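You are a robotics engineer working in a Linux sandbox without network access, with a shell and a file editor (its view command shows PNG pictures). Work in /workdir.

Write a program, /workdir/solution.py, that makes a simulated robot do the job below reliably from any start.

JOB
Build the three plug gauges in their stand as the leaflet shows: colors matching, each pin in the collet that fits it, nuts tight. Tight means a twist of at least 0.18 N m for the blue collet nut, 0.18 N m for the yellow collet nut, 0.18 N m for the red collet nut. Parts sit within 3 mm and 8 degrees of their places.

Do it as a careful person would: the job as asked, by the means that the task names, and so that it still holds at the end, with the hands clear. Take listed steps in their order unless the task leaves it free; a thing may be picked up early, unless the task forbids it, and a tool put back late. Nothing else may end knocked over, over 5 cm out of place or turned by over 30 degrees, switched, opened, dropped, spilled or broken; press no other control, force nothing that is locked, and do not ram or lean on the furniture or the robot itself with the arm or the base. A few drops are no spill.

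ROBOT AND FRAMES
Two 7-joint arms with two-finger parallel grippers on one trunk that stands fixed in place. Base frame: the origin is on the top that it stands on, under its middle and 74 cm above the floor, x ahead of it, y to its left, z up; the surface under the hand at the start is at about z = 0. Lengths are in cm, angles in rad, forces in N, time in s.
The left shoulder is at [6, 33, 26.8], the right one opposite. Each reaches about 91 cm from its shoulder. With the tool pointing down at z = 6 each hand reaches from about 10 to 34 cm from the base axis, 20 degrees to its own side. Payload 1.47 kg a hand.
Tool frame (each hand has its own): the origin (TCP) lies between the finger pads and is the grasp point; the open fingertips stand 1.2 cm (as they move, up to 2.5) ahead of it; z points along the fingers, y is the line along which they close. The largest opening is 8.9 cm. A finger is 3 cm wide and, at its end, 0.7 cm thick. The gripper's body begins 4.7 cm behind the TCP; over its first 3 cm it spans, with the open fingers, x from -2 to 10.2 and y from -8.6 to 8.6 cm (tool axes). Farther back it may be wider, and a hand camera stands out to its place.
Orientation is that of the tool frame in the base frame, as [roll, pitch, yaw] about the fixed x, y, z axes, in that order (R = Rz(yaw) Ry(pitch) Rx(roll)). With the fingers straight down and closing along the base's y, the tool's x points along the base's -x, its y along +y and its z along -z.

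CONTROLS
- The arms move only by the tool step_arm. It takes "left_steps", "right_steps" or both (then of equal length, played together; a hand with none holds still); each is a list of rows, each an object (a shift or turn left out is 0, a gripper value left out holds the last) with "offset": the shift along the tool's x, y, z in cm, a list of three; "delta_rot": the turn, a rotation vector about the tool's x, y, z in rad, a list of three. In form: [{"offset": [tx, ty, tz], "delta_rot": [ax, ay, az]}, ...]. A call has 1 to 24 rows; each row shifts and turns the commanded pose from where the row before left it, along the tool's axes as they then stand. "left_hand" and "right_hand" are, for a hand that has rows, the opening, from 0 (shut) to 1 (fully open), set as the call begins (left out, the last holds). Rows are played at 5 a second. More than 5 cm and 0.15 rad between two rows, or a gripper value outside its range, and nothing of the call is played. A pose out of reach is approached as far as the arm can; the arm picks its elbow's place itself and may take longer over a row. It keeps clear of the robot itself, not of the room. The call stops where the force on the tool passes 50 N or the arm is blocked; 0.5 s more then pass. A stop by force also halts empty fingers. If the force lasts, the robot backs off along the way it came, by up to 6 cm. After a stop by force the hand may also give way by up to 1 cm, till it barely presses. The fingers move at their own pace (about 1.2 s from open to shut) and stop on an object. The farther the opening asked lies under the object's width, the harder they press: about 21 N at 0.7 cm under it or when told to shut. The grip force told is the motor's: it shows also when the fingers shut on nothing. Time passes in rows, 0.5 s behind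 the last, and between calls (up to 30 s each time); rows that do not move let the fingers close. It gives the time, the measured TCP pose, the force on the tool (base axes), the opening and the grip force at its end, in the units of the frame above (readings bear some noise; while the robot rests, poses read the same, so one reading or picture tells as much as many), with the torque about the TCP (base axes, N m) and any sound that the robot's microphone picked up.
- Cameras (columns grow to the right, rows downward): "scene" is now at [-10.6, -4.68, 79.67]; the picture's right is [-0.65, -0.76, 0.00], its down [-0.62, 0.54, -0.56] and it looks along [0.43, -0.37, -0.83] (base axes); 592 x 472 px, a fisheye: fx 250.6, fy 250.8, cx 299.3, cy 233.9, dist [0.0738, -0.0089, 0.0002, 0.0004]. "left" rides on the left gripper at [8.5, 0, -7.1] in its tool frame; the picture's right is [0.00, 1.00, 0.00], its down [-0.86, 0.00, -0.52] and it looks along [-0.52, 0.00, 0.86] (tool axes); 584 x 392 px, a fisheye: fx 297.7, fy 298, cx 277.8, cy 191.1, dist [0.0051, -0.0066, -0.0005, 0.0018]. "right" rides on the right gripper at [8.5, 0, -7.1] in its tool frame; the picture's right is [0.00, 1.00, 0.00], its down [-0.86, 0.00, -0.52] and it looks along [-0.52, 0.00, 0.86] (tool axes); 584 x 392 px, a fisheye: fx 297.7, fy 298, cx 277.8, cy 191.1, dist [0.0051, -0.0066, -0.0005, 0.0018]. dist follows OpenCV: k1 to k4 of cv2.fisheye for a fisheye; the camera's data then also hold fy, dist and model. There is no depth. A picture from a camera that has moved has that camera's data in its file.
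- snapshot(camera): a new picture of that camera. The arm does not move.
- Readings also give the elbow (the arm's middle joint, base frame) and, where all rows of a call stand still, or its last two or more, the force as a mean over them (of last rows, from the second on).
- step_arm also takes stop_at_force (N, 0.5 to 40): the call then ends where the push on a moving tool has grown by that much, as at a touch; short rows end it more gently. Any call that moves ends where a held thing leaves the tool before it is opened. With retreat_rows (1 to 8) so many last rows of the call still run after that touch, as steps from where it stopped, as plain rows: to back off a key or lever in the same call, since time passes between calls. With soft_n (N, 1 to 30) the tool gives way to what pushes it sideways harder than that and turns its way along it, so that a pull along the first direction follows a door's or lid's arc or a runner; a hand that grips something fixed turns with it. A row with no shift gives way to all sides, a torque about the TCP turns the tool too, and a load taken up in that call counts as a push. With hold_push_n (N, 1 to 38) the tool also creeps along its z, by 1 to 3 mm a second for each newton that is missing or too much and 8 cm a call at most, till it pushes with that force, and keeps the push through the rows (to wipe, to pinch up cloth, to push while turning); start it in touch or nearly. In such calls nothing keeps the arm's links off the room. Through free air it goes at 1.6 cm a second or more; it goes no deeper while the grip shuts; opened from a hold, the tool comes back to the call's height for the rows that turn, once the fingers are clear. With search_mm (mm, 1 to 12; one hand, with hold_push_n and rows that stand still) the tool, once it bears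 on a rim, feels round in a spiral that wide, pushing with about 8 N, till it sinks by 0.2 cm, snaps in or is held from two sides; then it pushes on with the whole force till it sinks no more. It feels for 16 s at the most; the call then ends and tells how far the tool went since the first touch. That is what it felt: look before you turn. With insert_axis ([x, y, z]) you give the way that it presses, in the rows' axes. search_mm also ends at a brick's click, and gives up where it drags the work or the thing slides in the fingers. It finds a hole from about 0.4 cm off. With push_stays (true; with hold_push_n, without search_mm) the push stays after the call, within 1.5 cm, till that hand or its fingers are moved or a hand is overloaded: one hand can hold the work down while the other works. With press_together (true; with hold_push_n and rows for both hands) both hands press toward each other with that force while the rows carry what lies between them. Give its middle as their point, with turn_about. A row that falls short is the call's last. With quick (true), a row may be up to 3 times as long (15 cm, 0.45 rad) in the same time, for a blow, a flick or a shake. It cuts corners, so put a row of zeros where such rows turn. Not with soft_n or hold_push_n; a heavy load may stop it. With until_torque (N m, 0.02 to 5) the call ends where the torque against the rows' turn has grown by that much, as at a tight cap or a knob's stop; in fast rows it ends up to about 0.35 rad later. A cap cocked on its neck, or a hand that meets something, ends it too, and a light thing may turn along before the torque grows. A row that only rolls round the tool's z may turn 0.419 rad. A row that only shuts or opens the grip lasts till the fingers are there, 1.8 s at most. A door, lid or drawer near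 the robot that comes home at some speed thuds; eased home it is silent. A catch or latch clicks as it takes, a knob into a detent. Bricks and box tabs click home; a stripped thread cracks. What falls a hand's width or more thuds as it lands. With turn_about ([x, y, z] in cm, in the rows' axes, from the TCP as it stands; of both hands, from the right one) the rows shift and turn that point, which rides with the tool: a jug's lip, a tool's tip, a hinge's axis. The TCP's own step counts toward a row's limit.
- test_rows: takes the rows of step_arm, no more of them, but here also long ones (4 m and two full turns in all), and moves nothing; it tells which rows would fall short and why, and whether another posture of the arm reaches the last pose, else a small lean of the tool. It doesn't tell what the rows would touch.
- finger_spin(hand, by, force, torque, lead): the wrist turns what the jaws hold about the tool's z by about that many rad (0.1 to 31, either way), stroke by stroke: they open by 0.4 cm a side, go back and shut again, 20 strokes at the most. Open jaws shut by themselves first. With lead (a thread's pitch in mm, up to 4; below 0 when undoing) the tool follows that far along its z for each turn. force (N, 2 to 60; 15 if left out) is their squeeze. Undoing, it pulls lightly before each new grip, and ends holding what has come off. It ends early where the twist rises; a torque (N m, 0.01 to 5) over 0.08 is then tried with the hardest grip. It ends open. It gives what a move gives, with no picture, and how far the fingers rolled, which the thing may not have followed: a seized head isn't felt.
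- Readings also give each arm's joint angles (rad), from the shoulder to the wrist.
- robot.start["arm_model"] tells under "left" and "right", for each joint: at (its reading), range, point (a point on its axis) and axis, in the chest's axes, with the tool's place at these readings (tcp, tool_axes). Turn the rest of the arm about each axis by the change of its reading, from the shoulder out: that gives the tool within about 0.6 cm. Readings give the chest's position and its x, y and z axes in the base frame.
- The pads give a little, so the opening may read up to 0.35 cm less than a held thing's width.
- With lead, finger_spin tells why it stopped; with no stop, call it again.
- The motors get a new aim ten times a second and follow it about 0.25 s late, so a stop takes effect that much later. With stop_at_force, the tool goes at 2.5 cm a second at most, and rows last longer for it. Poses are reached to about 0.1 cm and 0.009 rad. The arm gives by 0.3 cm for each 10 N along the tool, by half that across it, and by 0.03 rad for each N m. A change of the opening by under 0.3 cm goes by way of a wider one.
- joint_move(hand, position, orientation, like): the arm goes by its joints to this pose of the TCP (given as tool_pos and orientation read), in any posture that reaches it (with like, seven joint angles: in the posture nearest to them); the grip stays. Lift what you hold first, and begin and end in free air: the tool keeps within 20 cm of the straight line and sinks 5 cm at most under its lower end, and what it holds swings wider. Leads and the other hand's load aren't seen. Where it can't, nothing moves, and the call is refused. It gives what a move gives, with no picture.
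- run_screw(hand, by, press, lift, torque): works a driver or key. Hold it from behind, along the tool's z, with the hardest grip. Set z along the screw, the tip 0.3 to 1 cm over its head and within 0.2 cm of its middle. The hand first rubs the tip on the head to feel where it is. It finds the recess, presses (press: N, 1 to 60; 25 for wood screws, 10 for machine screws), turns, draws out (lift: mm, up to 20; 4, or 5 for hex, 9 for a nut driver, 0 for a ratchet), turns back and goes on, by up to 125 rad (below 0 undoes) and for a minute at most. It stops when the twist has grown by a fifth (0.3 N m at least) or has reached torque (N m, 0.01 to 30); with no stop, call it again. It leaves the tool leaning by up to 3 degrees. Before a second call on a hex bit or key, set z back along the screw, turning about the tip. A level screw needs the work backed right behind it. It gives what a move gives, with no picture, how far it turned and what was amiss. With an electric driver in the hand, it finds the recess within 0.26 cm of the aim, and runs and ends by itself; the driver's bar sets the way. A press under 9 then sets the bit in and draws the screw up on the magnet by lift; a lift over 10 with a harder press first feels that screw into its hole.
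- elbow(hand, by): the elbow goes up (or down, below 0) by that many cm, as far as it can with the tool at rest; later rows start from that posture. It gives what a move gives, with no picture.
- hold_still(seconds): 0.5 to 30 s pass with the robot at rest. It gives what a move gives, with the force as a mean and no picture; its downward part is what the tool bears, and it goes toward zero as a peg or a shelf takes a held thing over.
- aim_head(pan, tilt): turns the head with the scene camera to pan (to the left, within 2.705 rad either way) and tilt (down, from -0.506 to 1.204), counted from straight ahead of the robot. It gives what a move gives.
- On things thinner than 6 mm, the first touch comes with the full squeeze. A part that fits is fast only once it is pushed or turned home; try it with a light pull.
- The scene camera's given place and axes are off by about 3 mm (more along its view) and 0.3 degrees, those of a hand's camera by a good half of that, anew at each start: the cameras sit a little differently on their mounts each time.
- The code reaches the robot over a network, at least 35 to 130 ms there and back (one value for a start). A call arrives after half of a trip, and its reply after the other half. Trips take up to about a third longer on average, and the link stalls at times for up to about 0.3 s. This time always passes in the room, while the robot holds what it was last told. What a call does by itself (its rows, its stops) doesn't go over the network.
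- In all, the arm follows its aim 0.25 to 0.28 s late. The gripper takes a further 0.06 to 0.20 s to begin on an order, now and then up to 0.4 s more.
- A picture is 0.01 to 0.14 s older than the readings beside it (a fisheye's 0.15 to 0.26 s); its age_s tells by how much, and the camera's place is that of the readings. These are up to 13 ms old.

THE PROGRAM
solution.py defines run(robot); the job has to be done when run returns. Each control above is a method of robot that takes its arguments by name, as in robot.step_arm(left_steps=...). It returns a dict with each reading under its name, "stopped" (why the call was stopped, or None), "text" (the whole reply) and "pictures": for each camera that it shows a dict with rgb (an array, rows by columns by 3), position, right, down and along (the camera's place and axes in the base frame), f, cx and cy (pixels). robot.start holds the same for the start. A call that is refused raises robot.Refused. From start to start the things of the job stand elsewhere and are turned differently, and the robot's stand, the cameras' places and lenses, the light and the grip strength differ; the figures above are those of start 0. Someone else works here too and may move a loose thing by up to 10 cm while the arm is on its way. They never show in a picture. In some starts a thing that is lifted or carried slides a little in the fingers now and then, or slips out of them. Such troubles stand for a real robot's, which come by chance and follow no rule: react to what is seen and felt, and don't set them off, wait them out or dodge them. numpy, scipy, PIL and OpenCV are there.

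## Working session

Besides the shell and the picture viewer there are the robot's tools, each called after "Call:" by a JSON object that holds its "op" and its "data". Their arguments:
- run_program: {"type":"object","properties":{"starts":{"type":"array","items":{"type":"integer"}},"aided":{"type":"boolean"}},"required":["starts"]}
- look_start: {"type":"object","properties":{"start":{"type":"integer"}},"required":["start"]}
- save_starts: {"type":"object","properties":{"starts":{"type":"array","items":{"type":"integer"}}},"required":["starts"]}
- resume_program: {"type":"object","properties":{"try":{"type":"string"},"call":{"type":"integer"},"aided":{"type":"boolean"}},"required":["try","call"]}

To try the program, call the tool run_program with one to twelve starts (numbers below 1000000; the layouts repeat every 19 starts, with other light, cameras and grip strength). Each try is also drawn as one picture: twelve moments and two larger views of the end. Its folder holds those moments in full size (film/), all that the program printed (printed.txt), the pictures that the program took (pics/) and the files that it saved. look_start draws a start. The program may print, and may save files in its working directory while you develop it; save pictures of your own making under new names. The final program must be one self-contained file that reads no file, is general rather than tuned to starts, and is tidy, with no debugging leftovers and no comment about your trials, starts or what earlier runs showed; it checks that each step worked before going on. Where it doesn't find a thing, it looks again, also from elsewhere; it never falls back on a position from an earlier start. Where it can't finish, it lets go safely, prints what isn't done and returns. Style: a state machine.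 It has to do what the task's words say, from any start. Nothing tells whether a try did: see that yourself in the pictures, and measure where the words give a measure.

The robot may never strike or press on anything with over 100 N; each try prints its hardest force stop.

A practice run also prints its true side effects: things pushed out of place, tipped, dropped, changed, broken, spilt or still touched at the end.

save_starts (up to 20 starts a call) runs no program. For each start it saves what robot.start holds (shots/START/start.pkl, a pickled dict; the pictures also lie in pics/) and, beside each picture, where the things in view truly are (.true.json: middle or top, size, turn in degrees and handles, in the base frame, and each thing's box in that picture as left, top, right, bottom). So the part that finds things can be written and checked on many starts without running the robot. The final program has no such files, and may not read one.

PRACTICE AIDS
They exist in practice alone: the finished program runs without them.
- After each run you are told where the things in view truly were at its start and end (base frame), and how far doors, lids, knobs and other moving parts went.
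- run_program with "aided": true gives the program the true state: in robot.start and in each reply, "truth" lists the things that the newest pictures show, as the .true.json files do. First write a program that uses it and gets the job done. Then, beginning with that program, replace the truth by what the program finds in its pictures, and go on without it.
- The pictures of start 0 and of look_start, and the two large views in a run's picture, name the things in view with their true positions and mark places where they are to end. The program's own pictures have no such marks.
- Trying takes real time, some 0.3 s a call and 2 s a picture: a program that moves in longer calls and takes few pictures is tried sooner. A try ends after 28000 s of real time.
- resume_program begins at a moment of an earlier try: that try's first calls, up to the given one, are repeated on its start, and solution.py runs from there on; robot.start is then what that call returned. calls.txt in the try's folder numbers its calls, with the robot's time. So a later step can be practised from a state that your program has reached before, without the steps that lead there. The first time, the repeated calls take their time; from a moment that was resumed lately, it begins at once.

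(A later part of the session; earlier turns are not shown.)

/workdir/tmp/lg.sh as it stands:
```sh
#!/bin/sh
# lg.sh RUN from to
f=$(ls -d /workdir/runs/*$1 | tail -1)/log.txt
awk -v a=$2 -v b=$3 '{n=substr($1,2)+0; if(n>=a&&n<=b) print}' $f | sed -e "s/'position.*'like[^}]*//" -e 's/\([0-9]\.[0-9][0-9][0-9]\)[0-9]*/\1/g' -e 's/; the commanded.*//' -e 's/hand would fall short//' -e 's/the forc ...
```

Call:
{"op": "run_program", "data": {"starts": [116,117,119,120,122,123,124,126,127,129,130,131], "aided": true}}

```text
start 116: the program ran to its end; ended at 1192 s after 654 calls; force stops 0; side effects: none; picture: runs/024_start116/film.png
truly, at the start (base frame, cm): blue gauge handle middle [48.9, 20.4, 4.1], turned 36.0 degrees; blue collet middle [31.4, 18.3, 1.5], turned 4.0 degrees; thin gauge pin middle [32.3, -49.8, 3.7], turned -79.0 degrees; yellow gauge handle middle [14.1, 2.9, 4.1], turned 58.0 degrees; yellow collet middle [40.2, 3.6, 1.5], turned 128.0 degrees; medium gauge pin middle [30.6, -41.0, 3.7], turned -79.0 degrees; red gauge handle middle [25.2, 13.7, 4.1], turned 52.0 degrees; red collet middle [32.4, -11.6, 1.5], turned 115.0 degrees; thick gauge pin middle [31.5, -45.4, 3.7], turned -79.0 degrees; blue collet nut middle [19.5, -9.5, 1.2], turned 82.0 degrees; yellow collet nut middle [19.6, -35.2, 1.2], turned -7.0 degrees; red collet nut middle [38.8, -22.0, 1.2], turned 168.0 degrees; leaflet middle [57.3, -19.9, 13.3], turned -78.0 degrees; mug middle [62.5, 30.0, 4.8], turned 50.0 degrees
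truly, at the end (base frame, cm): blue gauge handle middle [26.5, -7.0, 5.3], turned 149.0 degrees; thin gauge pin middle [26.5, -7.0, 10.4], turned -14.0 degrees; yellow gauge handle middle [26.5, -15.0, 5.3], turned -91.0 degrees; yellow collet middle [26.5, -15.0, 8.8], turned -60.0 degrees; medium gauge pin middle [26.5, -15.0, 10.4], turned -17.0 degrees; red gauge handle middle [26.5, -23.0, 5.3], turned -30.0 degrees; red collet middle [26.5, -23.0, 8.8], turned 121.0 degrees; thick gauge pin middle [26.5, -23.0, 10.4], turned -77.0 degrees; blue collet nut middle [26.5, -7.0, 9.5], turned -115.0 degrees; yellow collet nut middle [26.5, -15.0, 9.5], turned 170.0 degrees; red collet nut middle [26.5, -23.0, 9.5], turned -123.0 degrees; pin block middle [31.5, -45.4, 1.3], turned -79.0 degrees; leaflet middle [57.3, -19.9, 13.3], turned -78.0 degrees
[393] carry (blue nut): the right arm did not get there (stopped in row 15 (right hand): the held thing left the tool; the commanded pose is now the measured one)
[488] carry (yellow nut): the right arm did not get there (stopped in row 14 (right hand): the held thing left the tool; the commanded pose is now the measured one)
[654] All three gauges are built and their nuts are tight.
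[654] t 1192.0 cpu 100

start 117: the program ran to its end; ended at 1010 s after 630 calls; force stops 0; side effects: none; picture: runs/024_start117/film.png
truly, at the start (base frame, cm): blue gauge handle middle [34.4, 17.9, 4.1], turned -10.0 degrees; blue collet middle [28.7, 5.1, 1.5], turned -25.0 degrees; thin gauge pin middle [27.6, -29.0, 3.7], turned -125.0 degrees; yellow gauge handle middle [31.0, -1.4, 4.1], turned -98.0 degrees; yellow collet middle [35.6, 26.8, 1.5], turned -64.0 degrees; medium gauge pin middle [32.8, -21.6, 3.7], turned -125.0 degrees; red gauge handle middle [2.5, 8.2, 4.1], turned -116.0 degrees; red collet middle [27.4, 33.3, 1.5], turned 97.0 degrees; thick gauge pin middle [30.2, -25.3, 3.7], turned -125.0 degrees; blue collet nut middle [34.1, 5.5, 1.2], turned 141.0 degrees; yellow collet nut middle [1.4, -16.0, 1.2], turned -103.0 degrees; red collet nut middle [30.0, -11.2, 1.2], turned -135.0 degrees; leaflet middle [55.4, -11.7, 13.3], turned -88.0 degrees; pin block middle [30.2, -25.3, 1.3], turned -125.0 degrees; mug middle [57.5, 40.0, 4.8], turned 50.0 degrees
truly, at the end (base frame, cm): blue gauge handle middle [21.5, 3.0, 5.3], turned 150.0 degrees; thin gauge pin middle [21.5, 3.0, 10.4], turned 14.0 degrees; yellow gauge handle middle [21.5, -5.0, 5.3], turned 149.0 degrees; medium gauge pin middle [21.5, -5.0, 10.4], turned 16.0 degrees; red gauge handle middle [21.5, -13.0, 5.3], turned -92.0 degrees; thick gauge pin middle [21.5, -13.0, 10.4], turned -126.0 degrees; blue collet nut middle [21.5, 3.0, 9.5], turned 171.0 degrees; yellow collet nut middle [21.5, -5.0, 9.5], turned -106.0 degrees; red collet nut middle [21.5, -13.0, 9.5], turned 176.0 degrees; pin block middle [30.2, -25.3, 1.3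], turned -126.0 degrees; mug middle [57.5, 40.0, 4.8], turned 50.0 degrees; calculator middle [56.5, -47.0, 1.0], turned -104.0 degrees
[630] All three gauges are built and their nuts are tight.
[630] t 1010.0 cpu 72

start 119: the program ran to its end; ended at 886 s after 494 calls; force stops 0; side effects: none; picture: runs/024_start119/film.png
truly, at the start (base frame, cm): blue gauge handle middle [27.0, 3.4, 4.1], turned -30.0 degrees; blue collet middle [34.9, -25.0, 1.5], turned 82.0 degrees; thin gauge pin middle [30.1, -48.4, 3.7], turned -83.0 degrees; yellow gauge handle middle [21.1, -0.8, 4.1], turned 100.0 degrees; yellow collet middle [28.1, 21.9, 1.5], turned 51.0 degrees; medium gauge pin middle [29.0, -39.5, 3.7], turned -83.0 degrees; red gauge handle middle [19.5, 19.5, 4.1], turned 175.0 degrees; red collet middle [38.0, -19.1, 1.5], turned 84.0 degrees; thick gauge pin middle [29.5, -43.9, 3.7], turned -83.0 degrees; blue collet nut middle [17.7, -16.7, 1.2], turned 112.0 degrees; yellow collet nut middle [32.4, -31.9, 1.2], turned -65.0 degrees; red collet nut middle [34.3, -14.0, 1.2], turned 157.0 degrees; mug middle [62.5, 30.0, 4.8], turned 50.0 degrees; leaflet middle [56.1, -23.2, 13.3], turned -92.0 degrees; pin block middle [29.5, -43.9, 1.3], turned -83.0 degrees
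truly, at the end (base frame, cm): blue gauge handle middle [26.5, -7.0, 5.3], turned -31.0 degrees; blue collet middle [26.5, -7.0, 8.8], turned 57.0 degrees; thin gauge pin middle [26.5, -7.0, 10.4], turned -17.0 degrees; yellow gauge handle middle [26.5, -15.0, 5.3], turned 29.0 degrees; yellow collet middle [26.5, -15.0, 8.8], turned 60.0 degrees; medium gauge pin middle [26.5, -15.0, 10.4], turned -15.0 degrees; red gauge handle middle [26.5, -23.0, 5.3], turned -152.0 degrees; red collet middle [26.5, -23.0, 8.8], turned -32.0 degrees; thick gauge pin middle [26.5, -23.1, 10.4], turned -94.0 degrees; blue collet nut middle [26.5, -7.0, 9.5], turned 134.0 degrees; yellow collet nut middle [26.5, -15.0, 9.5], turned 41.0 degrees; red collet nut middle [26.5, -23.0, 9.5], turned -173.0 degrees; pin block middle [29.5, -43.9, 1.3], turned -83.0 degrees; leaflet middle [56.1, -23.2, 13.3], turned -92.0 degrees
[494] All three gauges are built and their nuts are tight.
[494] t 886.1 cpu 49

start 120: the program ran to its end; ended at 905 s after 505 calls; force stops 0; side effects: none; picture: runs/024_start120/film.png
truly, at the start (base frame, cm): blue gauge handle middle [34.8, -5.9, 4.1], turned -14.0 degrees; blue collet middle [36.1, -10.5, 1.5], turned -174.0 degrees; thin gauge pin middle [28.8, -41.3, 3.7], turned -86.0 degrees; yellow gauge handle middle [29.4, -7.5, 4.1], turned 134.0 degrees; yellow collet middle [28.8, 25.5, 1.5], turned 137.0 degrees; medium gauge pin middle [28.2, -32.3, 3.7], turned -86.0 degrees; red gauge handle middle [39.7, 5.9, 4.1], turned -133.0 degrees; red collet middle [31.7, 7.2, 1.5], turned 69.0 degrees; thick gauge pin middle [28.5, -36.8, 3.7], turned -86.0 degrees; blue collet nut middle [28.0, -50.7, 1.2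], turned -144.0 degrees; yellow collet nut middle [38.4, -23.6, 1.2], turned 108.0 degrees; red collet nut middle [40.3, -31.1, 1.2], turned 25.0 degrees; leaflet middle [54.5, -2.3, 13.3], turned -86.0 degrees; pin block middle [28.5, -36.8, 1.3], turned -86.0 degrees; calculator middle [56.5, -47.0, 1.0], turned -104.0 degrees
truly, at the end (base frame, cm): blue gauge handle middle [21.5, 3.0, 5.3], turned -33.0 degrees; blue collet middle [21.5, 3.0, 8.8], turned 178.0 degrees; thin gauge pin middle [21.5, 3.0, 10.4], turned 9.0 degrees; yellow gauge handle middle [21.5, -5.0, 5.3], turned -89.0 degrees; yellow collet middle [21.5, -5.0, 8.8], turned 137.0 degrees; medium gauge pin middle [21.5, -5.0, 10.4], turned -12.0 degrees; red gauge handle middle [21.5, -13.0, 5.3], turned -150.0 degrees; red collet middle [21.5, -13.0, 8.8], turned 72.0 degrees; thick gauge pin middle [21.5, -13.0, 10.4], turned -87.0 degrees; blue collet nut middle [21.5, 3.0, 9.5], turned -27.0 degrees; yellow collet nut middle [21.5, -5.0, 9.5], turned 88.0 degrees; red collet nut middle [21.5, -13.0, 9.5], turned -17.0 degrees; pin block middle [28.5, -36.8, 1.3], turned -86.0 degrees; mug middle [57.5, 40.0, 4.8], turned 50.0 degrees; calculator middle [56.5, -47.0, 1.0], turned -104.0 degrees
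[505] All three gauges are built and their nuts are tight.
[505] t 904.6 cpu 50

start 122: the program ran to its end; ended at 987 s after 552 calls; force stops 0; side effects: none; picture: runs/024_start122/film.png
truly, at the start (base frame, cm): blue gauge handle middle [29.8, 1.3, 4.1], turned 20.0 degrees; blue collet middle [23.8, 15.8, 1.5], turned 136.0 degrees; thin gauge pin middle [30.7, -39.0, 3.7], turned -115.0 degrees; yellow gauge handle middle [32.2, 8.1, 4.1], turned -173.0 degrees; yellow collet middle [21.7, 10.0, 1.5], turned 35.0 degrees; medium gauge pin middle [34.4, -30.9, 3.7], turned -115.0 degrees; red gauge handle middle [9.5, 15.3, 4.1], turned -149.0 degrees; red collet middle [31.3, -10.9, 1.5], turned 127.0 degrees; thick gauge pin middle [32.5, -35.0, 3.7], turned -115.0 degrees; blue collet nut middle [37.0, -11.1, 1.2], turned 38.0 degrees; yellow collet nut middle [32.6, -19.0, 1.2], turned 138.0 degrees; red collet nut middle [16.7, -38.6, 1.2], turned -112.0 degrees; leaflet middle [53.7, -14.2, 13.3], turned -87.0 degrees; pin block middle [32.5, -35.0, 1.3], turned -115.0 degrees; mug middle [57.5, 35.0, 4.8], turned 50.0 degrees; calculator middle [56.5, -52.0, 1.0], turned -104.0 degrees
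truly, at the end (base frame, cm): blue gauge handle middle [21.5, -2.0, 5.3], turned 149.0 degrees; blue collet middle [21.5, -1.9, 8.8], turned -63.0 degrees; thin gauge pin middle [21.5, -1.9, 10.4], turned 10.0 degrees; yellow gauge handle middle [21.5, -10.0, 5.3], turned 90.0 degrees; yellow collet middle [21.5, -10.0, 8.8], turned 31.0 degrees; medium gauge pin middle [21.4, -10.0, 10.4], turned 1.0 degrees; red gauge handle middle [21.5, -18.0, 5.3], turned -32.0 degrees; red collet middle [21.5, -18.0, 8.8], turned 121.0 degrees; thick gauge pin middle [21.5, -18.0, 10.4], turned -122.0 degrees; blue collet nut middle [21.5, -2.0, 9.5], turned -80.0 degrees; yellow collet nut middle [21.5, -10.0, 9.5], turned 161.0 degrees; red collet nut middle [21.5, -18.0, 9.5], turned -105.0 degrees; pin block middle [32.5, -35.0, 1.3], turned -115.0 degrees; mug middle [57.5, 35.0, 4.8], turned 50.0 degrees; calculator middle [56.5, -52.0, 1.0], turned -104.0 degrees
[552] All three gauges are built and their nuts are tight.
[552] t 987.0 cpu 64

start 123: the program ran to its end; ended at 1301 s after 784 calls; force stops 0; side effects: none; picture: runs/024_start123/film.png
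truly, at the start (base frame, cm): blue gauge handle middle [32.5, 17.4, 4.1], turned -13.0 degrees; blue collet middle [19.5, 18.9, 1.5], turned -153.0 degrees; thin gauge pin middle [25.5, -36.1, 3.7], turned -96.0 degrees; yellow gauge handle middle [40.4, -4.1, 4.1], turned -89.0 degrees; yellow collet middle [6.0, 22.4, 1.5], turned -31.0 degrees; medium gauge pin middle [26.4, -27.1, 3.7], turned -96.0 degrees; red gauge handle middle [22.0, 27.0, 4.1], turned -29.0 degrees; red collet middle [30.6, 9.8, 1.5], turned -60.0 degrees; thick gauge pin middle [25.9, -31.6, 3.7], turned -96.0 degrees; blue collet nut middle [39.4, -37.0, 1.2], turned -54.0 degrees; yellow collet nut middle [38.5, -14.8, 1.2], turned 60.0 degrees; red collet nut middle [16.5, -21.2, 1.2], turned -15.0 degrees; leaflet middle [54.5, -6.2, 13.3], turned -89.0 degrees; pin block middle [25.9, -31.6, 1.3], turned -96.0 degrees; calculator middle [56.5, -42.0, 1.0], turned -104.0 degrees
truly, at the end (base frame, cm): blue gauge handle middle [21.5, 8.0, 5.3], turned -30.0 degrees; thin gauge pin middle [21.5, 8.0, 10.4], turned -162.0 degrees; yellow gauge handle middle [21.5, 0.0, 5.3], turned 30.0 degrees; medium gauge pin middle [21.5, 0.0, 10.4], turned -165.0 degrees; red gauge handle middle [21.5, -8.0, 5.3], turned 89.0 degrees; thick gauge pin middle [21.6, -8.0, 10.4], turned 90.0 degrees; blue collet nut middle [21.5, 8.0, 9.5], turned 98.0 degrees; yellow collet nut middle [21.5, 0.0, 9.5], turned -158.0 degrees; red collet nut middle [21.5, -8.0, 9.5], turned 42.0 degrees; pin block middle [25.9, -31.6, 1.3], turned -96.0 degrees; mug middle [57.5, 45.0, 4.8], turned 50.0 degrees; calculator middle [56.5, -42.0, 1.0], turned -104.0 degrees
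[397] carry (blue nut): the right arm did not get there (stopped in row 24 (right hand): the held thing left the tool; the commanded pose is now the measured one)
[567] approach (red nut): the left arm did not get there (out of reach)
[663] carry (red nut): the left arm did not get there (stopped in row 10 (left hand): the held thing left the tool; the commanded pose is now the measured one)
[784] All three gauges are built and their nuts are tight.
[784] t 1301.4 cpu 100

start 124: the program ran to its end; ended at 934 s after 572 calls; force stops 0; side effects: none; picture: runs/024_start124/film.png
truly, at the start (base frame, cm): blue gauge handle middle [30.4, 23.9, 4.1], turned -26.0 degrees; blue collet middle [34.9, 6.0, 1.5], turned -93.0 degrees; thin gauge pin middle [29.0, -34.2, 3.7], turned -115.0 degrees; yellow gauge handle middle [14.6, 12.7, 4.1], turned -57.0 degrees; yellow collet middle [14.3, 17.5, 1.5], turned 38.0 degrees; medium gauge pin middle [32.8, -26.0, 3.7], turned -115.0 degrees; red gauge handle middle [28.9, 13.8, 4.1], turned 107.0 degrees; red collet middle [38.4, 26.2, 1.5], turned 125.0 degrees; thick gauge pin middle [30.9, -30.1, 3.7], turned -115.0 degrees; blue collet nut middle [40.2, -23.5, 1.2], turned 53.0 degrees; yellow collet nut middle [36.4, -12.9, 1.2], turned -20.0 degrees; red collet nut middle [25.6, -47.7, 1.2], turned 91.0 degrees; leaflet middle [60.3, 0.8, 13.3], turned -91.0 degrees; pin block middle [30.9, -30.1, 1.3], turned -115.0 degrees; mug middle [62.5, 40.0, 4.8], turned 50.0 degrees
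truly, at the end (base frame, cm): blue gauge handle middle [26.5, 3.0, 5.3], turned 150.0 degrees; blue collet middle [26.5, 3.0, 8.8], turned 90.0 degrees; thin gauge pin middle [26.5, 3.0, 10.4], turned -162.0 degrees; yellow gauge handle middle [26.5, -5.0, 5.3], turned -90.0 degrees; yellow collet middle [26.5, -5.0, 8.8], turned -148.0 degrees; medium gauge pin middle [26.5, -5.0, 10.4], turned -165.0 degrees; red gauge handle middle [26.5, -13.0, 5.3], turned 30.0 degrees; red collet middle [26.6, -13.1, 8.8], turned -60.0 degrees; thick gauge pin middle [26.6, -13.0, 10.4], turned -119.0 degrees; blue collet nut middle [26.5, 3.0, 9.5], turned 162.0 degrees; yellow collet nut middle [26.5, -5.0, 9.5], turned 101.0 degrees; red collet nut middle [26.5, -13.0, 9.5], turned -157.0 degrees; pin block middle [30.8, -30.1, 1.3], turned -115.0 degrees; mug middle [62.5, 40.0, 4.8], turned 50.0 degrees
[572] All three gauges are built and their nuts are tight.
[572] t 933.5 cpu 57

start 126: the program ran to its end; ended at 943 s after 505 calls; force stops 0; side effects: none; picture: runs/024_start126/film.png
truly, at the start (base frame, cm): blue gauge handle middle [22.2, 31.7, 4.1], turned -166.0 degrees; blue collet middle [15.1, 16.2, 1.5], turned -15.0 degrees; thin gauge pin middle [37.5, -23.5, 3.7], turned -119.0 degrees; yellow gauge handle middle [38.7, 10.3, 4.1], turned -57.0 degrees; yellow collet middle [27.6, 26.8, 1.5], turned 61.0 degrees; medium gauge pin middle [41.8, -15.6, 3.7], turned -119.0 degrees; red gauge handle middle [37.9, -0.1, 4.1], turned 27.0 degrees; red collet middle [31.6, 10.5, 1.5], turned -111.0 degrees; thick gauge pin middle [39.7, -19.5, 3.7], turned -119.0 degrees; blue collet nut middle [36.5, -40.7, 1.2], turned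 -123.0 degrees; yellow collet nut middle [36.7, -5.9, 1.2], turned -35.0 degrees; red collet nut middle [25.3, -35.2, 1.2], turned -94.0 degrees; pin block middle [39.7, -19.5, 1.3], turned -119.0 degrees; leaflet middle [59.9, 5.7, 13.3], turned -88.0 degrees; mug middle [62.5, 40.0, 4.8], turned 50.0 degrees
truly, at the end (base frame, cm): blue gauge handle middle [26.5, 3.0, 5.3], turned 28.0 degrees; blue collet middle [26.5, 3.0, 8.8], turned -15.0 degrees; thin gauge pin middle [26.5, 3.0, 10.4], turned 13.0 degrees; yellow gauge handle middle [26.5, -5.0, 5.3], turned -91.0 degrees; yellow collet middle [26.5, -5.1, 8.8], turned 59.0 degrees; medium gauge pin middle [26.5, -5.1, 10.4], turned -166.0 degrees; red gauge handle middle [26.5, -13.0, 5.3], turned -29.0 degrees; red collet middle [26.5, -13.0, 8.8], turned 31.0 degrees; thick gauge pin middle [26.5, -13.0, 10.4], turned -118.0 degrees; blue collet nut middle [26.5, 3.0, 9.5], turned -11.0 degrees; yellow collet nut middle [26.5, -5.0, 9.5], turned 78.0 degrees; red collet nut middle [26.5, -13.0, 9.5], turned -141.0 degrees; pin block middle [39.6, -19.6, 1.3], turned -119.0 degrees; mug middle [62.5, 40.0, 4.8], turned 50.0 degrees
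[505] All three gauges are built and their nuts are tight.
[505] t 942.7 cpu 57

start 127: the program ran to its end; ended at 1024 s after 558 calls; force stops 0; side effects: none; picture: runs/024_start127/film.png
truly, at the start (base frame, cm): blue gauge handle middle [36.4, 0.7, 4.1], turned -159.0 degrees; blue collet middle [13.7, 25.6, 1.5], turned -145.0 degrees; thin gauge pin middle [33.2, -29.1, 3.7], turned -108.0 degrees; yellow gauge handle middle [42.7, 41.7, 4.1], turned -92.0 degrees; yellow collet middle [41.3, 32.6, 1.5], turned -9.0 degrees; medium gauge pin middle [35.9, -20.6, 3.7], turned -108.0 degrees; red gauge handle middle [31.7, 33.5, 4.1], turned -140.0 degrees; red collet middle [45.4, 16.5, 1.5], turned 59.0 degrees; thick gauge pin middle [34.5, -24.9, 3.7], turned -108.0 degrees; blue collet nut middle [39.1, 9.4, 1.2], turned -167.0 degrees; yellow collet nut middle [7.0, -10.1, 1.2], turned -27.0 degrees; red collet nut middle [16.6, -23.6, 1.2], turned -11.0 degrees; leaflet middle [59.9, 4.3, 13.3], turned -85.0 degrees; mug middle [62.5, 50.0, 4.8], turned 50.0 degrees; pin block middle [34.5, -24.9, 1.3], turned -108.0 degrees
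truly, at the end (base frame, cm): blue gauge handle middle [26.5, 13.0, 5.3], turned -151.0 degrees; blue collet middle [26.5, 13.0, 8.8], turned 60.0 degrees; thin gauge pin middle [26.5, 13.0, 10.4], turned -165.0 degrees; yellow gauge handle middle [26.5, 5.0, 5.3], turned -151.0 degrees; medium gauge pin middle [26.5, 5.0, 10.4], turned -163.0 degrees; red gauge handle middle [26.5, -3.0, 5.3], turned 150.0 degrees; thick gauge pin middle [26.5, -2.9, 10.4], turned 75.0 degrees; blue collet nut middle [26.5, 13.0, 9.5], turned 138.0 degrees; yellow collet nut middle [26.5, 5.0, 9.5], turned -33.0 degrees; red collet nut middle [26.5, -3.0, 9.5], turned -79.0 degrees; pin block middle [34.5, -24.8, 1.3], turned -108.0 degrees; mug middle [62.5, 50.0, 4.8], turned 50.0 degrees
[558] All three gauges are built and their nuts are tight.
[558] t 1023.7 cpu 59

start 129: the program ran to its end; ended at 1216 s after 690 calls; force stops 0; side effects: none; picture: runs/024_start129/film.png
truly, at the start (base frame, cm): blue gauge handle middle [13.6, 20.2, 4.1], turned -162.0 degrees; blue collet middle [20.7, 7.3, 1.5], turned 64.0 degrees; thin gauge pin middle [23.1, -31.9, 3.7], turned -111.0 degrees; yellow gauge handle middle [33.1, 24.0, 4.1], turned -7.0 degrees; yellow collet middle [20.2, 24.2, 1.5], turned 81.0 degrees; medium gauge pin middle [26.3, -23.5, 3.7], turned -111.0 degrees; red gauge handle middle [19.3, 17.3, 4.1], turned 36.0 degrees; red collet middle [44.6, 3.1, 1.5], turned -103.0 degrees; thick gauge pin middle [24.7, -27.7, 3.7], turned -111.0 degrees; blue collet nut middle [43.0, -7.7, 1.2], turned 70.0 degrees; yellow collet nut middle [54.6, -22.5, 1.2], turned -32.0 degrees; red collet nut middle [47.0, -26.1, 1.2],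 turned -73.0 degrees; leaflet middle [57.8, 10.9, 13.3], turned -89.0 degrees; mug middle [62.5, 45.0, 4.8], turned 50.0 degrees; pin block middle [24.7, -27.7, 1.3], turned -111.0 degrees
truly, at the end (base frame, cm): blue gauge handle middle [26.5, 8.0, 5.3], turned -151.0 degrees; blue collet middle [26.5, 8.0, 8.8], turned 59.0 degrees; thin gauge pin middle [26.5, 8.0, 10.4], turned -153.0 degrees; yellow gauge handle middle [26.5, 0.0, 5.3], turned -92.0 degrees; yellow collet middle [26.6, 0.0, 8.8], turned -92.0 degrees; medium gauge pin middle [26.6, 0.0, 10.4], turned -167.0 degrees; red gauge handle middle [26.5, -8.0, 5.3], turned 149.0 degrees; red collet middle [26.5, -8.0, 8.8], turned 89.0 degrees; thick gauge pin middle [26.5, -8.0, 10.4], turned 78.0 degrees; blue collet nut middle [26.5, 8.0, 9.5], turned -131.0 degrees; yellow collet nut middle [26.5, 0.0, 9.5], turned 79.0 degrees; red collet nut middle [26.5, -8.0, 9.5], turned 38.0 degrees; pin block middle [24.7, -27.7, 1.3], turned -111.0 degrees; mug middle [62.5, 45.0, 4.8], turned 50.0 degrees
[118] carry (blue handle): the left arm did not get there (stopped in row 8 (left hand): the held thing left the tool; the commanded pose is now the measured one)
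[478] grasp (red pin): the right arm did not get there (stopped in row 7 (right hand): the held thing left the tool; the commanded pose is now the measured one)
[690] All three gauges are built and their nuts are tight.
[690] t 1215.6 cpu 88

start 130: the program ran to its end; ended at 915 s after 493 calls; force stops 0; side effects: none; picture: runs/024_start130/film.png
truly, at the start (base frame, cm): blue gauge handle middle [5.3, -8.2, 4.1], turned 37.0 degrees; blue collet middle [9.6, 9.3, 1.5], turned -164.0 degrees; thin gauge pin middle [36.6, -53.4, 3.7], turned -78.0 degrees; yellow gauge handle middle [37.6, -27.9, 4.1], turned -171.0 degrees; yellow collet middle [41.9, -20.6, 1.5], turned 46.0 degrees; medium gauge pin middle [34.7, -44.7, 3.7], turned -78.0 degrees; red gauge handle middle [28.5, 0.9, 4.1], turned 134.0 degrees; red collet middle [36.8, 1.3, 1.5], turned -21.0 degrees; thick gauge pin middle [35.7, -49.0, 3.7], turned -78.0 degrees; blue collet nut middle [26.7, -43.2, 1.2], turned -121.0 degrees; yellow collet nut middle [41.5, -63.2, 1.2], turned -164.0 degrees; red collet nut middle [25.4, -66.4, 1.2], turned -119.0 degrees; leaflet middle [57.8, -24.5, 13.3], turned -83.0 degrees; pin block middle [35.7, -49.0, 1.3], turned -78.0 degrees; mug middle [62.5, 20.0, 4.8], turned 50.0 degrees
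truly, at the end (base frame, cm): blue gauge handle middle [26.5, -17.0, 5.3], turned 89.0 degrees; blue collet middle [26.5, -17.0, 8.8], turned 149.0 degrees; thin gauge pin middle [26.5, -16.9, 10.4], turned -17.0 degrees; yellow gauge handle middle [26.5, -25.0, 5.3], turned -91.0 degrees; yellow collet middle [26.5, -25.0, 8.8], turned -92.0 degrees; medium gauge pin middle [26.5, -25.0, 10.4], turned -16.0 degrees; red gauge handle middle [26.5, -33.0, 5.3], turned -150.0 degrees; red collet middle [26.5, -33.0, 8.8], turned -27.0 degrees; thick gauge pin middle [26.5, -33.0, 10.4], turned -75.0 degrees; blue collet nut middle [26.5, -17.0, 9.5], turned -10.0 degrees; yellow collet nut middle [26.5, -25.0, 9.5], turned 22.0 degrees; red collet nut middle [26.5, -33.0, 9.5], turned -173.0 degrees; pin block middle [35.6, -49.0, 1.3], turned -78.0 degrees; leaflet middle [57.8, -24.5, 13.3], turned -83.0 degrees
[493] All three gauges are built and their nuts are tight.
[493] t 915.4 cpu 49

start 131: the program ran to its end; ended at 3223 s after 1928 calls; force stops 0; side effects: none; picture: runs/024_start131/film.png
truly, at the start (base frame, cm): blue gauge handle middle [12.1, 12.1, 4.1], turned 34.0 degrees; blue collet middle [40.7, -9.8, 1.5], turned -113.0 degrees; thin gauge pin middle [34.5, -43.6, 3.7], turned -53.0 degrees; yellow gauge handle middle [39.0, 3.3, 4.1], turned -153.0 degrees; yellow collet middle [18.1, 7.8, 1.5], turned -153.0 degrees; medium gauge pin middle [29.1, -36.4, 3.7], turned -53.0 degrees; red gauge handle middle [12.0, -5.4, 4.1], turned -167.0 degrees; red collet middle [28.5, 4.9, 1.5], turned 83.0 degrees; thick gauge pin middle [31.8, -40.0, 3.7], turned -53.0 degrees; blue collet nut middle [35.7, -18.1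, 1.2], turned 161.0 degrees; yellow collet nut middle [16.3, -14.9, 1.2], turned 31.0 degrees; red collet nut middle [39.6, -2.9, 1.2], turned 109.0 degrees; leaflet middle [59.6, -10.6, 13.3], turned -92.0 degrees; pin block middle [31.8, -40.0, 1.3], turned -53.0 degrees; mug middle [62.5, 30.0, 4.8], turned 50.0 degrees
truly, at the end (base frame, cm): blue gauge handle middle [26.5, -7.0, 5.3], turned 30.0 degrees; thin gauge pin middle [26.6, -7.0, 10.4], turned -15.0 degrees; yellow gauge handle middle [26.5, -15.0, 5.3], turned -31.0 degrees; medium gauge pin middle [26.5, -15.0, 10.4], turned -15.0 degrees; red gauge handle middle [26.5, -23.0, 5.3], turned -90.0 degrees; red collet middle [26.6, -23.0, 8.9], turned 85.0 degrees; thick gauge pin middle [31.7, -40.1, 3.7], turned -49.0 degrees; blue collet nut middle [26.5, -7.0, 9.5], turned -82.0 degrees; yellow collet nut middle [26.5, -15.0, 9.5], turned 132.0 degrees; red collet nut middle [39.6, -2.9, 1.2], turned 109.0 degrees; pin block middle [31.8, -40.0, 1.3], turned -53.0 degrees
[139] insert (red handle): it does not sit in the fingers as it should
[142] carry (red handle): it does not sit in the fingers as it should
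[145] carry (red handle): it does not sit in the fingers as it should
[397] carry (red pin): it has slipped in the fingers
[548] approach (red pin): it is not where it was
[663] approach (red pin): it is not where it was
[935] examine (red pin): it is nowhere to be seen
[1170] examine (red pin): it is nowhere to be seen
[1479] approach (red pin): it is not where it was
[1594] approach (red pin): it is not where it was
[1869] examine (red pin): it is nowhere to be seen
[1928] Not done: the red pin is not in its place; the red nut is not in its place
[1928] t 3223.1 cpu 383
```

```bash
cd /workdir; tmp/lg.sh 024_start131 375 410 | cut -c1-220; echo ...; tmp/lg.sh 024_start131 430 560 | grep -v "step_arm\|test" | cut -c1-200
```

```text
[375]    step_arm {'stop_at_force': 4} [26.57, -15.03, 14.08] F [-1.2, -0.2, 0.6] o 1.03 21.5 stopped in row 16 (right hand): TOUCH
[376]    step_arm {'hold_push_n': 7} [26.59, -15.02, 14.07] F [-0.2, -0.4, 7.8] o 1.03 22.1  
[377]    step_arm {'right_hand': 0.317} [26.58, -15.02, 14.07] F [0.2, 0.2, -0.2] o 2.81 0.1  
[380] CONFIRM yellow pin right t=530.2
[382]    MOVED medium gauge pin [26.4, -15.0, 14.9] [26.5, -15.0, 10.4] -14.0 0
[382]    true [26.5, -15.0, 10.4] -14.0 tilt 0 
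[382]    best in_gauge [ 0.   -0.03 -0.18] sup 0.79
[382]    in_gauge 7.020 [ 26.51 -15.02  10.38] yaw -15 tilt 0
[382] APPROACH red pin right t=531.2
[385]    step_arm {'right_hand': 0.337} [31.73, -40.03, 19.36] F [-0.7, 0.2, 0.5] o 3.0 0.0  
[385]    plan right [ 31.83 -40.05   7.4 ] yaw -3.01 lean 0.00 hold [0.  0.  6.9] 0.00 cpu 0.3
[387]    true [31.8, -40.0, 3.7] -53.0 tilt 0 
[390]    true [31.8, -40.0, 3.7] -53.0 tilt 0 
[390] GRASP red pin right t=538.3
[392]    step_arm {'stop_at_force': 6} [31.85, -40.03, 7.42] F [-0.4, -0.6, -0.3] o 3.0 0.1  
[393]    step_arm {'right_hand': 0.0} [31.86, -39.93, 7.41] F [0.1, 0.2, 0.2] o 1.21 22.0  
[395] CARRY red pin right t=546.3
[396]    step_arm {} [31.74, -40.08, 10.69] F [0.1, -0.5, 0.2] o 0.01 18.0 stopped in row 2 (right hand): the held thing left the tool
[397]    true [31.7, -40.1, 3.7] -49.0 tilt 0 heldoff [0.01 0.01 3.29]
[397] PRINT carry (red pin): it has slipped in the fingers
[397] RECOVER red pin right t=547.2
[398] SURVEY red pin right t=549.5
...
[456] EXAMINE red pin right t=634.8
[460]    true [31.7, -40.1, 3.7] -49.0 tilt 0 
[464]    true [31.7, -40.1, 3.7] -49.0 tilt 0 
[469]    true [31.7, -40.1, 3.7] -49.0 tilt 0 
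[469]    find_pin False None
[473]    true [31.7, -40.1, 3.7] -49.0 tilt 0 
[477]    true [31.7, -40.1, 3.7] -49.0 tilt 0 
[482]    true [31.7, -40.1, 3.7] -49.0 tilt 0 
[482]    find_pin False None
[486]    true [31.7, -40.1, 3.7] -49.0 tilt 0 
[490]    true [31.7, -40.1, 3.7] -49.0 tilt 0 
[495]    true [31.7, -40.1, 3.7] -49.0 tilt 0 
[495]    best in_gauge [0.04 0.01 2.91] sup 0.25
[495]    in_gauge None None
[495]    find_pin False None
[499]    true [31.7, -40.1, 3.7] -49.0 tilt 0 
[504]    true [31.7, -40.1, 3.7] -49.0 tilt 0 
[508]    true [31.7, -40.1, 3.7] -49.0 tilt 0 
[508]    find_pin False [ -0.92 -28.4    0.6 ] yaw -154 tilt 90
[513]    true [31.7, -40.1, 3.7] -49.0 tilt 0 
[518]    true [31.7, -40.1, 3.7] -49.0 tilt 0 
[523]    true [31.7, -40.1, 3.7] -49.0 tilt 0 
[523]    identify False [ -0.92 -28.4    0.6 ] yaw -154 tilt 90
[523]    find_pin False None
[528]    true [31.7, -40.1, 3.7] -49.0 tilt 0 
[532]    true [31.7, -40.1, 3.7] -49.0 tilt 0 
[537]    true [31.7, -40.1, 3.7] -49.0 tilt 0 
[537]    find_pin True [ 23.27 -22.81   1.8 ] yaw 90 tilt 90
[537] APPROACH red pin right t=784.2
[546]    plan right [ 22.27 -22.81   3.32] yaw -0.00 lean 0.00 hold [-1.52  1.    3.18] 0.91 cpu 5.0
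[548]    true [31.7, -40.1, 3.7] -49.0 tilt 0 
[548]    refine 0.344 [ 23.07 -22.46   1.8 ] yaw 94 tilt 90
[548] PRINT approach (red pin): it is not where it was
[548] RECOVER red pin right t=805.1
[549] SURVEY red pin right t=806.9
```

```bash
cd /workdir && tmp/lg.sh 024_start131 118 200 | cut -c1-220; echo; tmp/lg.sh 024_start123 555 570 | cut -c1-250; echo; tmp/lg.sh 024_start129 470 540 | grep -v "test" | cut -c1-200
```

```text
[119]    true [12.0, -5.4, 4.1] -167.0 tilt 0 
[119]    refine 0.896 [12.07 -5.41  4.1 ] yaw 42 tilt 0
[122]    step_arm {'right_hand': 0.469} [12.04, -5.46, 18.25] F [0.1, -0.5, -0.2] o 4.27 0.1  
[122]    plan right [12.07 -5.41  6.2 ] yaw 2.82 lean 0.00 hold [-0.   0.   6.2] 0.00 cpu 0.2
[124]    true [12.0, -5.4, 4.1] -167.0 tilt 0 
[124]    refine 0.922 [12.03 -5.44  4.1 ] yaw 43 tilt 0
[127]    true [12.0, -5.4, 4.1] -167.0 tilt 0 
[127]    refine 0.884 [12.04 -5.41  4.1 ] yaw 43 tilt 0
[127] GRASP red handle right t=179.5
[129]    step_arm {'stop_at_force': 6} [11.97, -5.43, 6.21] F [0.3, 0.1, -0.9] o 4.27 0.1  
[131]    step_arm {'right_hand': 0.0} [12.06, -5.42, 6.22] F [-0.6, 0.5, -0.2] o 2.38 22.1  
[133] CARRY red handle right t=189.7
[135]    true [12.0, -5.4, 7.3] -167.0 tilt 0 heldoff [ 0.05 -0.01  0.1 ]
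[135]    hold [-0.01  0.01  6.23] lean 0.002 [0.83 0.7  0.6  0.43 0.47 0.4  0.45 0.43]
[137] INSERT red handle right t=196.5
[139]    MOVED yellow collet nut [16.3, -14.9, 1.2] [16.8, -18.3, 1.2] 0.0 0
[139]    true [25.4, -21.8, 6.5] -9.0 tilt 42 heldoff [ 1.58 -0.37  2.97]
[139] PRINT insert (red handle): it does not sit in the fingers as it should
[139] RECOVER red handle right t=197.5
[140] CARRY red handle right t=199.3
[142]    true [25.3, -21.9, 9.8] -9.0 tilt 42 heldoff [ 1.56 -0.41  2.99]
[142] PRINT carry (red handle): it does not sit in the fingers as it should
[142] RECOVER red handle right t=200.3
[143] CARRY red handle right t=202.0
[145]    true [25.4, -21.9, 13.0] -9.0 tilt 42 heldoff [ 1.51 -0.4   3.08]
[145] PRINT carry (red handle): it does not sit in the fingers as it should
[145] RECOVER red handle right t=203.0
[146] SET_DOWN red handle right t=204.8
[149]    step_arm {'stop_at_force': 3} [39.91, 10.15, 8.96] F [-0.2, 0.0, -0.8] o 2.13 22.0 stopped in row 4 (right hand): TOUCH
[150]    step_arm {'stop_at_force': 3} [39.97, 10.03, 8.82] F [0.5, -0.2, -1.0] o 2.13 22.1 stopped in row 2 (right hand): TOUCH
[151]    step_arm {'right_hand': 0.441} [39.95, 10.04, 8.89] F [0.4, -0.2, 0.6] o 3.93 0.1  
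[154] EXAMINE red handle right t=219.4
[158]    step_arm {'left_hand': 0.674} [45.08, 10.0, 17.05] F [-0.5, -0.1, -0.6] o 6.0 0.0  
[160]    MOVED red gauge handle [25.4, -21.9, 13.0] [39.7, 13.0, 1.2] -98.0 90
[160]    true [39.7, 13.0, 1.2] -98.0 tilt 90 
[162]    step_arm {'left_hand': 0.674} [35.61, 7.41, 16.97] F [-0.6, 0.7, 0.0] o 6.0 0.1  
[164]    true [39.7, 13.0, 1.2] -98.0 tilt 90 
[166]    step_arm {'left_hand': 0.674} [39.01, 13.33, 16.96] F [-0.3, 0.3, -0.1] o 6.0 0.0  
[167]    step_arm {'left_hand': 0.674} [40.09, 15.04, 16.97] F [-1.3, -0.4, 0.7] o 6.0 0.1  
[169]    true [39.7, 13.0, 1.2] -98.0 tilt 90 
[169]    identify True [39.63 12.98  1.19] yaw 172 tilt 90
[169] APPROACH red handle left t=246.6
[175]    step_arm {'right_hand': 0.511} [37.69, 13.17, 14.8] F [0.3, 0.2, 0.2] o 4.5 0.1  
[176]    step_arm {'right_hand': 0.511} [37.63, 13.27, 14.84] F [0.1, 0.3, -0.1] o 4.53 0.0  
[176]    plan right [37.78 13.25  2.72] yaw 3.00 lean 1.00 hold [0.   1.53 5.97] -0.57 cpu 6.1
[178]    true [39.7, 13.0, 1.2] -98.0 tilt 90 
[178]    refine 0.834 [39.65 12.97  1.19] yaw 172 tilt 90
[181]    true [39.7, 13.0, 1.2] -98.0 tilt 90 
[181]    refine 0.797 [39.68 12.97  1.19] yaw 172 tilt 90
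[181] GRASP red handle right t=275.1
[183]    step_arm {'stop_at_force': 6} [37.89, 13.3, 2.74] F [0.5, -0.4, 0.4] o 4.52 0.0  
[187]    step_arm {'right_hand': 0.0} [37.85, 13.25, 2.73] F [0.7, 0.3, 1.2] o 2.79 21.4  
[189] CARRY red handle right t=286.1
[191]    true [39.6, 13.0, 4.5] -98.0 tilt 90 heldoff [ 0.03 -0.   -0.04]
[191]    hold [0.02 1.56 5.92] lean -0.578 [0.67 0.45 0.7  0.45 0.65 0.47 0.38 0.34]
[194] INSERT red handle right t=296.7
[196]    true [26.4, -23.0, 9.5] -90.0 tilt 0 heldoff [ 0.06  0.   -0.03]
[196]    hold [0.01 1.56 5.97] lean -0.565 [0.44 0.43 0.46 0.4  0.4  0.44 0.35 0.44]
[196]    fit aim [ 0.04 -0.03] sup 0.97 seen 0.87
[198]    step_arm {'stop_at_force': 4} [27.86, -23.77, 7.13] F [-0.4, -1.0, 0.7] o 2.79 22.2 stopped in row 14 (right hand): TOUCH
[199]    step_arm {'hold_push_n': 7} [27.88, -23.76, 7.13] F [-1.6, 0.2, 3.9] o 2.79 22.1  
[200]    step_arm {'right_hand': 0.515} [27.86, -23.76, 7.13] F [0.7, -0.2, 0.1] o 4.53 0.0  

[555]    test left : row 9, 10, 11, 12, 13, 14 (row 9: the arm would meet the other arm; short by 2.1 cm and 0.017 rad; ano
[556]    test left : row 9, 10, 11, 12, 13, 14 (row 9: the arm would meet the other arm; short by 1.2 cm and 0.017 rad; ano
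[557]    test left : row 10, 11, 12, 13, 14 (row 10: the arm would meet the other arm; short by 6.4 cm and 0.0 rad; another
[558]    test left : row 9, 10, 11, 12, 13, 14 (row 9: the arm would meet the other arm; short by 3.7 cm and 0.017 rad; ano
[559]    test left : row 9, 10, 11, 12, 13, 14 (row 9: the arm would meet the other arm; short by 3.7 cm and 0.017 rad; ano
[560]    test left : row 9, 10, 11, 12, 13, 14 (row 9: the arm would meet the other arm; short by 4.6 cm and 0.017 rad; ano
[561]    test left : row 9, 10, 11, 12, 13, 14 (row 9: the arm would meet the other arm; short by 0.4 cm and 0.0 rad; anoth
[562]    test left : row 9 (row 9: the arm would meet the other arm; short by 0.7 cm and 0.017 rad; another posture of the 
[563]    test left : row 9 (row 9: the arm would meet the other arm; short by 0.5 cm and 0.0 rad; another posture of the ar
[566]    step_arm {'left_hand': 0.555} [20.27, -3.99, 21.77] F [0.2, -0.4, -0.7] o 4.85 0.1  
[567]    step_arm {'left_hand': 0.555} [16.4, -21.27, 18.44] F [0.0, 1.0, 0.3] o 4.85 0.1  
[567] PRINT approach (red nut): the left arm did not get there (out of reach)
[567] RECOVER red nut left t=928.0
[568] SURVEY red nut left t=929.2

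[470]    true [24.7, -27.7, 3.7] -111.0 tilt 0 
[470] GRASP red pin right t=672.6
[473]    step_arm {'stop_at_force': 6} [25.04, -27.65, 7.3] F [0.1, 0.1, 0.6] o 2.97 0.1  
[476]    step_arm {'right_hand': 0.0} [25.05, -27.79, 7.3] F [0.7, 0.4, 0.6] o 1.2 28.1  
[478]    step_arm {} [25.05, -27.95, 10.77] F [0.2, 0.3, 0.1] o 0.0 22.9 stopped in row 7 (right hand): the held thing left the tool
[478] PRINT grasp (red pin): the right arm did not get there (stopped in row 7 (right hand): the held thing left the tool
[478] RECOVER red pin right t=684.1
[479] SURVEY red pin right t=686.3
[502] APPROACH red pin right t=714.7
[505]    step_arm {'right_hand': 0.337} [25.41, -27.83, 19.39] F [-0.8, 0.4, -0.1] o 2.97 0.0  
[505]    plan right [ 25.33 -27.89   7.36] yaw 3.03 lean -0.25 hold [-0.1   0.36  6.86] -0.25 cpu 1.7
[507]    true [24.7, -27.7, 3.7] -107.0 tilt 0 
[510]    true [24.7, -27.7, 3.7] -107.0 tilt 0 
[510] GRASP red pin right t=726.2
[513]    step_arm {'stop_at_force': 6} [25.02, -27.73, 7.37] F [0.5, 0.5, 0.5] o 2.97 0.0  
[515]    step_arm {'right_hand': 0.0} [25.07, -27.83, 7.35] F [-0.8, 0.0, 0.5] o 1.18 27.6  
[517] CARRY red pin right t=736.8
[519]    true [24.6, -27.7, 7.0] -107.0 tilt 0 heldoff [-0.03  0.    0.  ]
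[519]    hold [-0.09  0.37  6.88] lean -0.243 [0.7  0.67 0.74 0.67 0.72 0.67 0.73 0.73]
[522] INSERT red pin right t=745.1
[525]    true [26.5, -8.0, 14.9] 78.0 tilt 1 heldoff [ 0.02 -0.01 -0.01]
[525]    hold [-0.11  0.39  6.85] lean -0.250 [0.66 0.69 0.75 0.66 0.71 0.7  0.73 0.7 ]
[525]    fit aim [ 0.02 -0.01] sup 0.93 seen 0.70
[528]    step_arm {'stop_at_force': 4} [26.11, -8.04, 14.05] F [-0.5, 0.4, 0.0] o 1.18 27.9 stopped in row 16 (right hand): TOUCH
[529]    step_arm {'hold_push_n': 7} [26.09, -7.98, 14.03] F [0.4, -1.8, 5.3] o 1.18 28.1  
[530]    step_arm {'right_hand': 0.334} [26.09, -7.99, 14.03] F [0.2, -0.9, -0.3] o 3.0 0.1  
[533] CONFIRM red pin right t=760.5
[535]    MOVED thick gauge pin [26.5, -8.0, 14.9] [26.5, -8.0, 10.4] 78.0 0
[535]    true [26.5, -8.0, 10.4] 78.0 tilt 0 
[535]    best in_gauge [ 0.   -0.03 -0.08] sup 0.98
[535]    in_gauge 7.119 [26.53 -7.99 10.38] yaw 75 tilt 0
[535] APPROACH blue nut right t=761.5
[538]    step_arm {'right_hand': 0.555} [43.56, -8.05, 14.68] F [0.2, 0.4, 0.4] o 4.99 0.0  
[538]    plan right [43.4  -7.8   2.84] yaw -0.52 lean 0.00 hold [ 0.   -0.    2.84] 0.00 cpu 0.9
[540]    true [43.0, -7.7, 1.2] 70.0 tilt 0 
[540]    refine 0.816 [42.98 -7.66  1.11] yaw -0 tilt 0
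```

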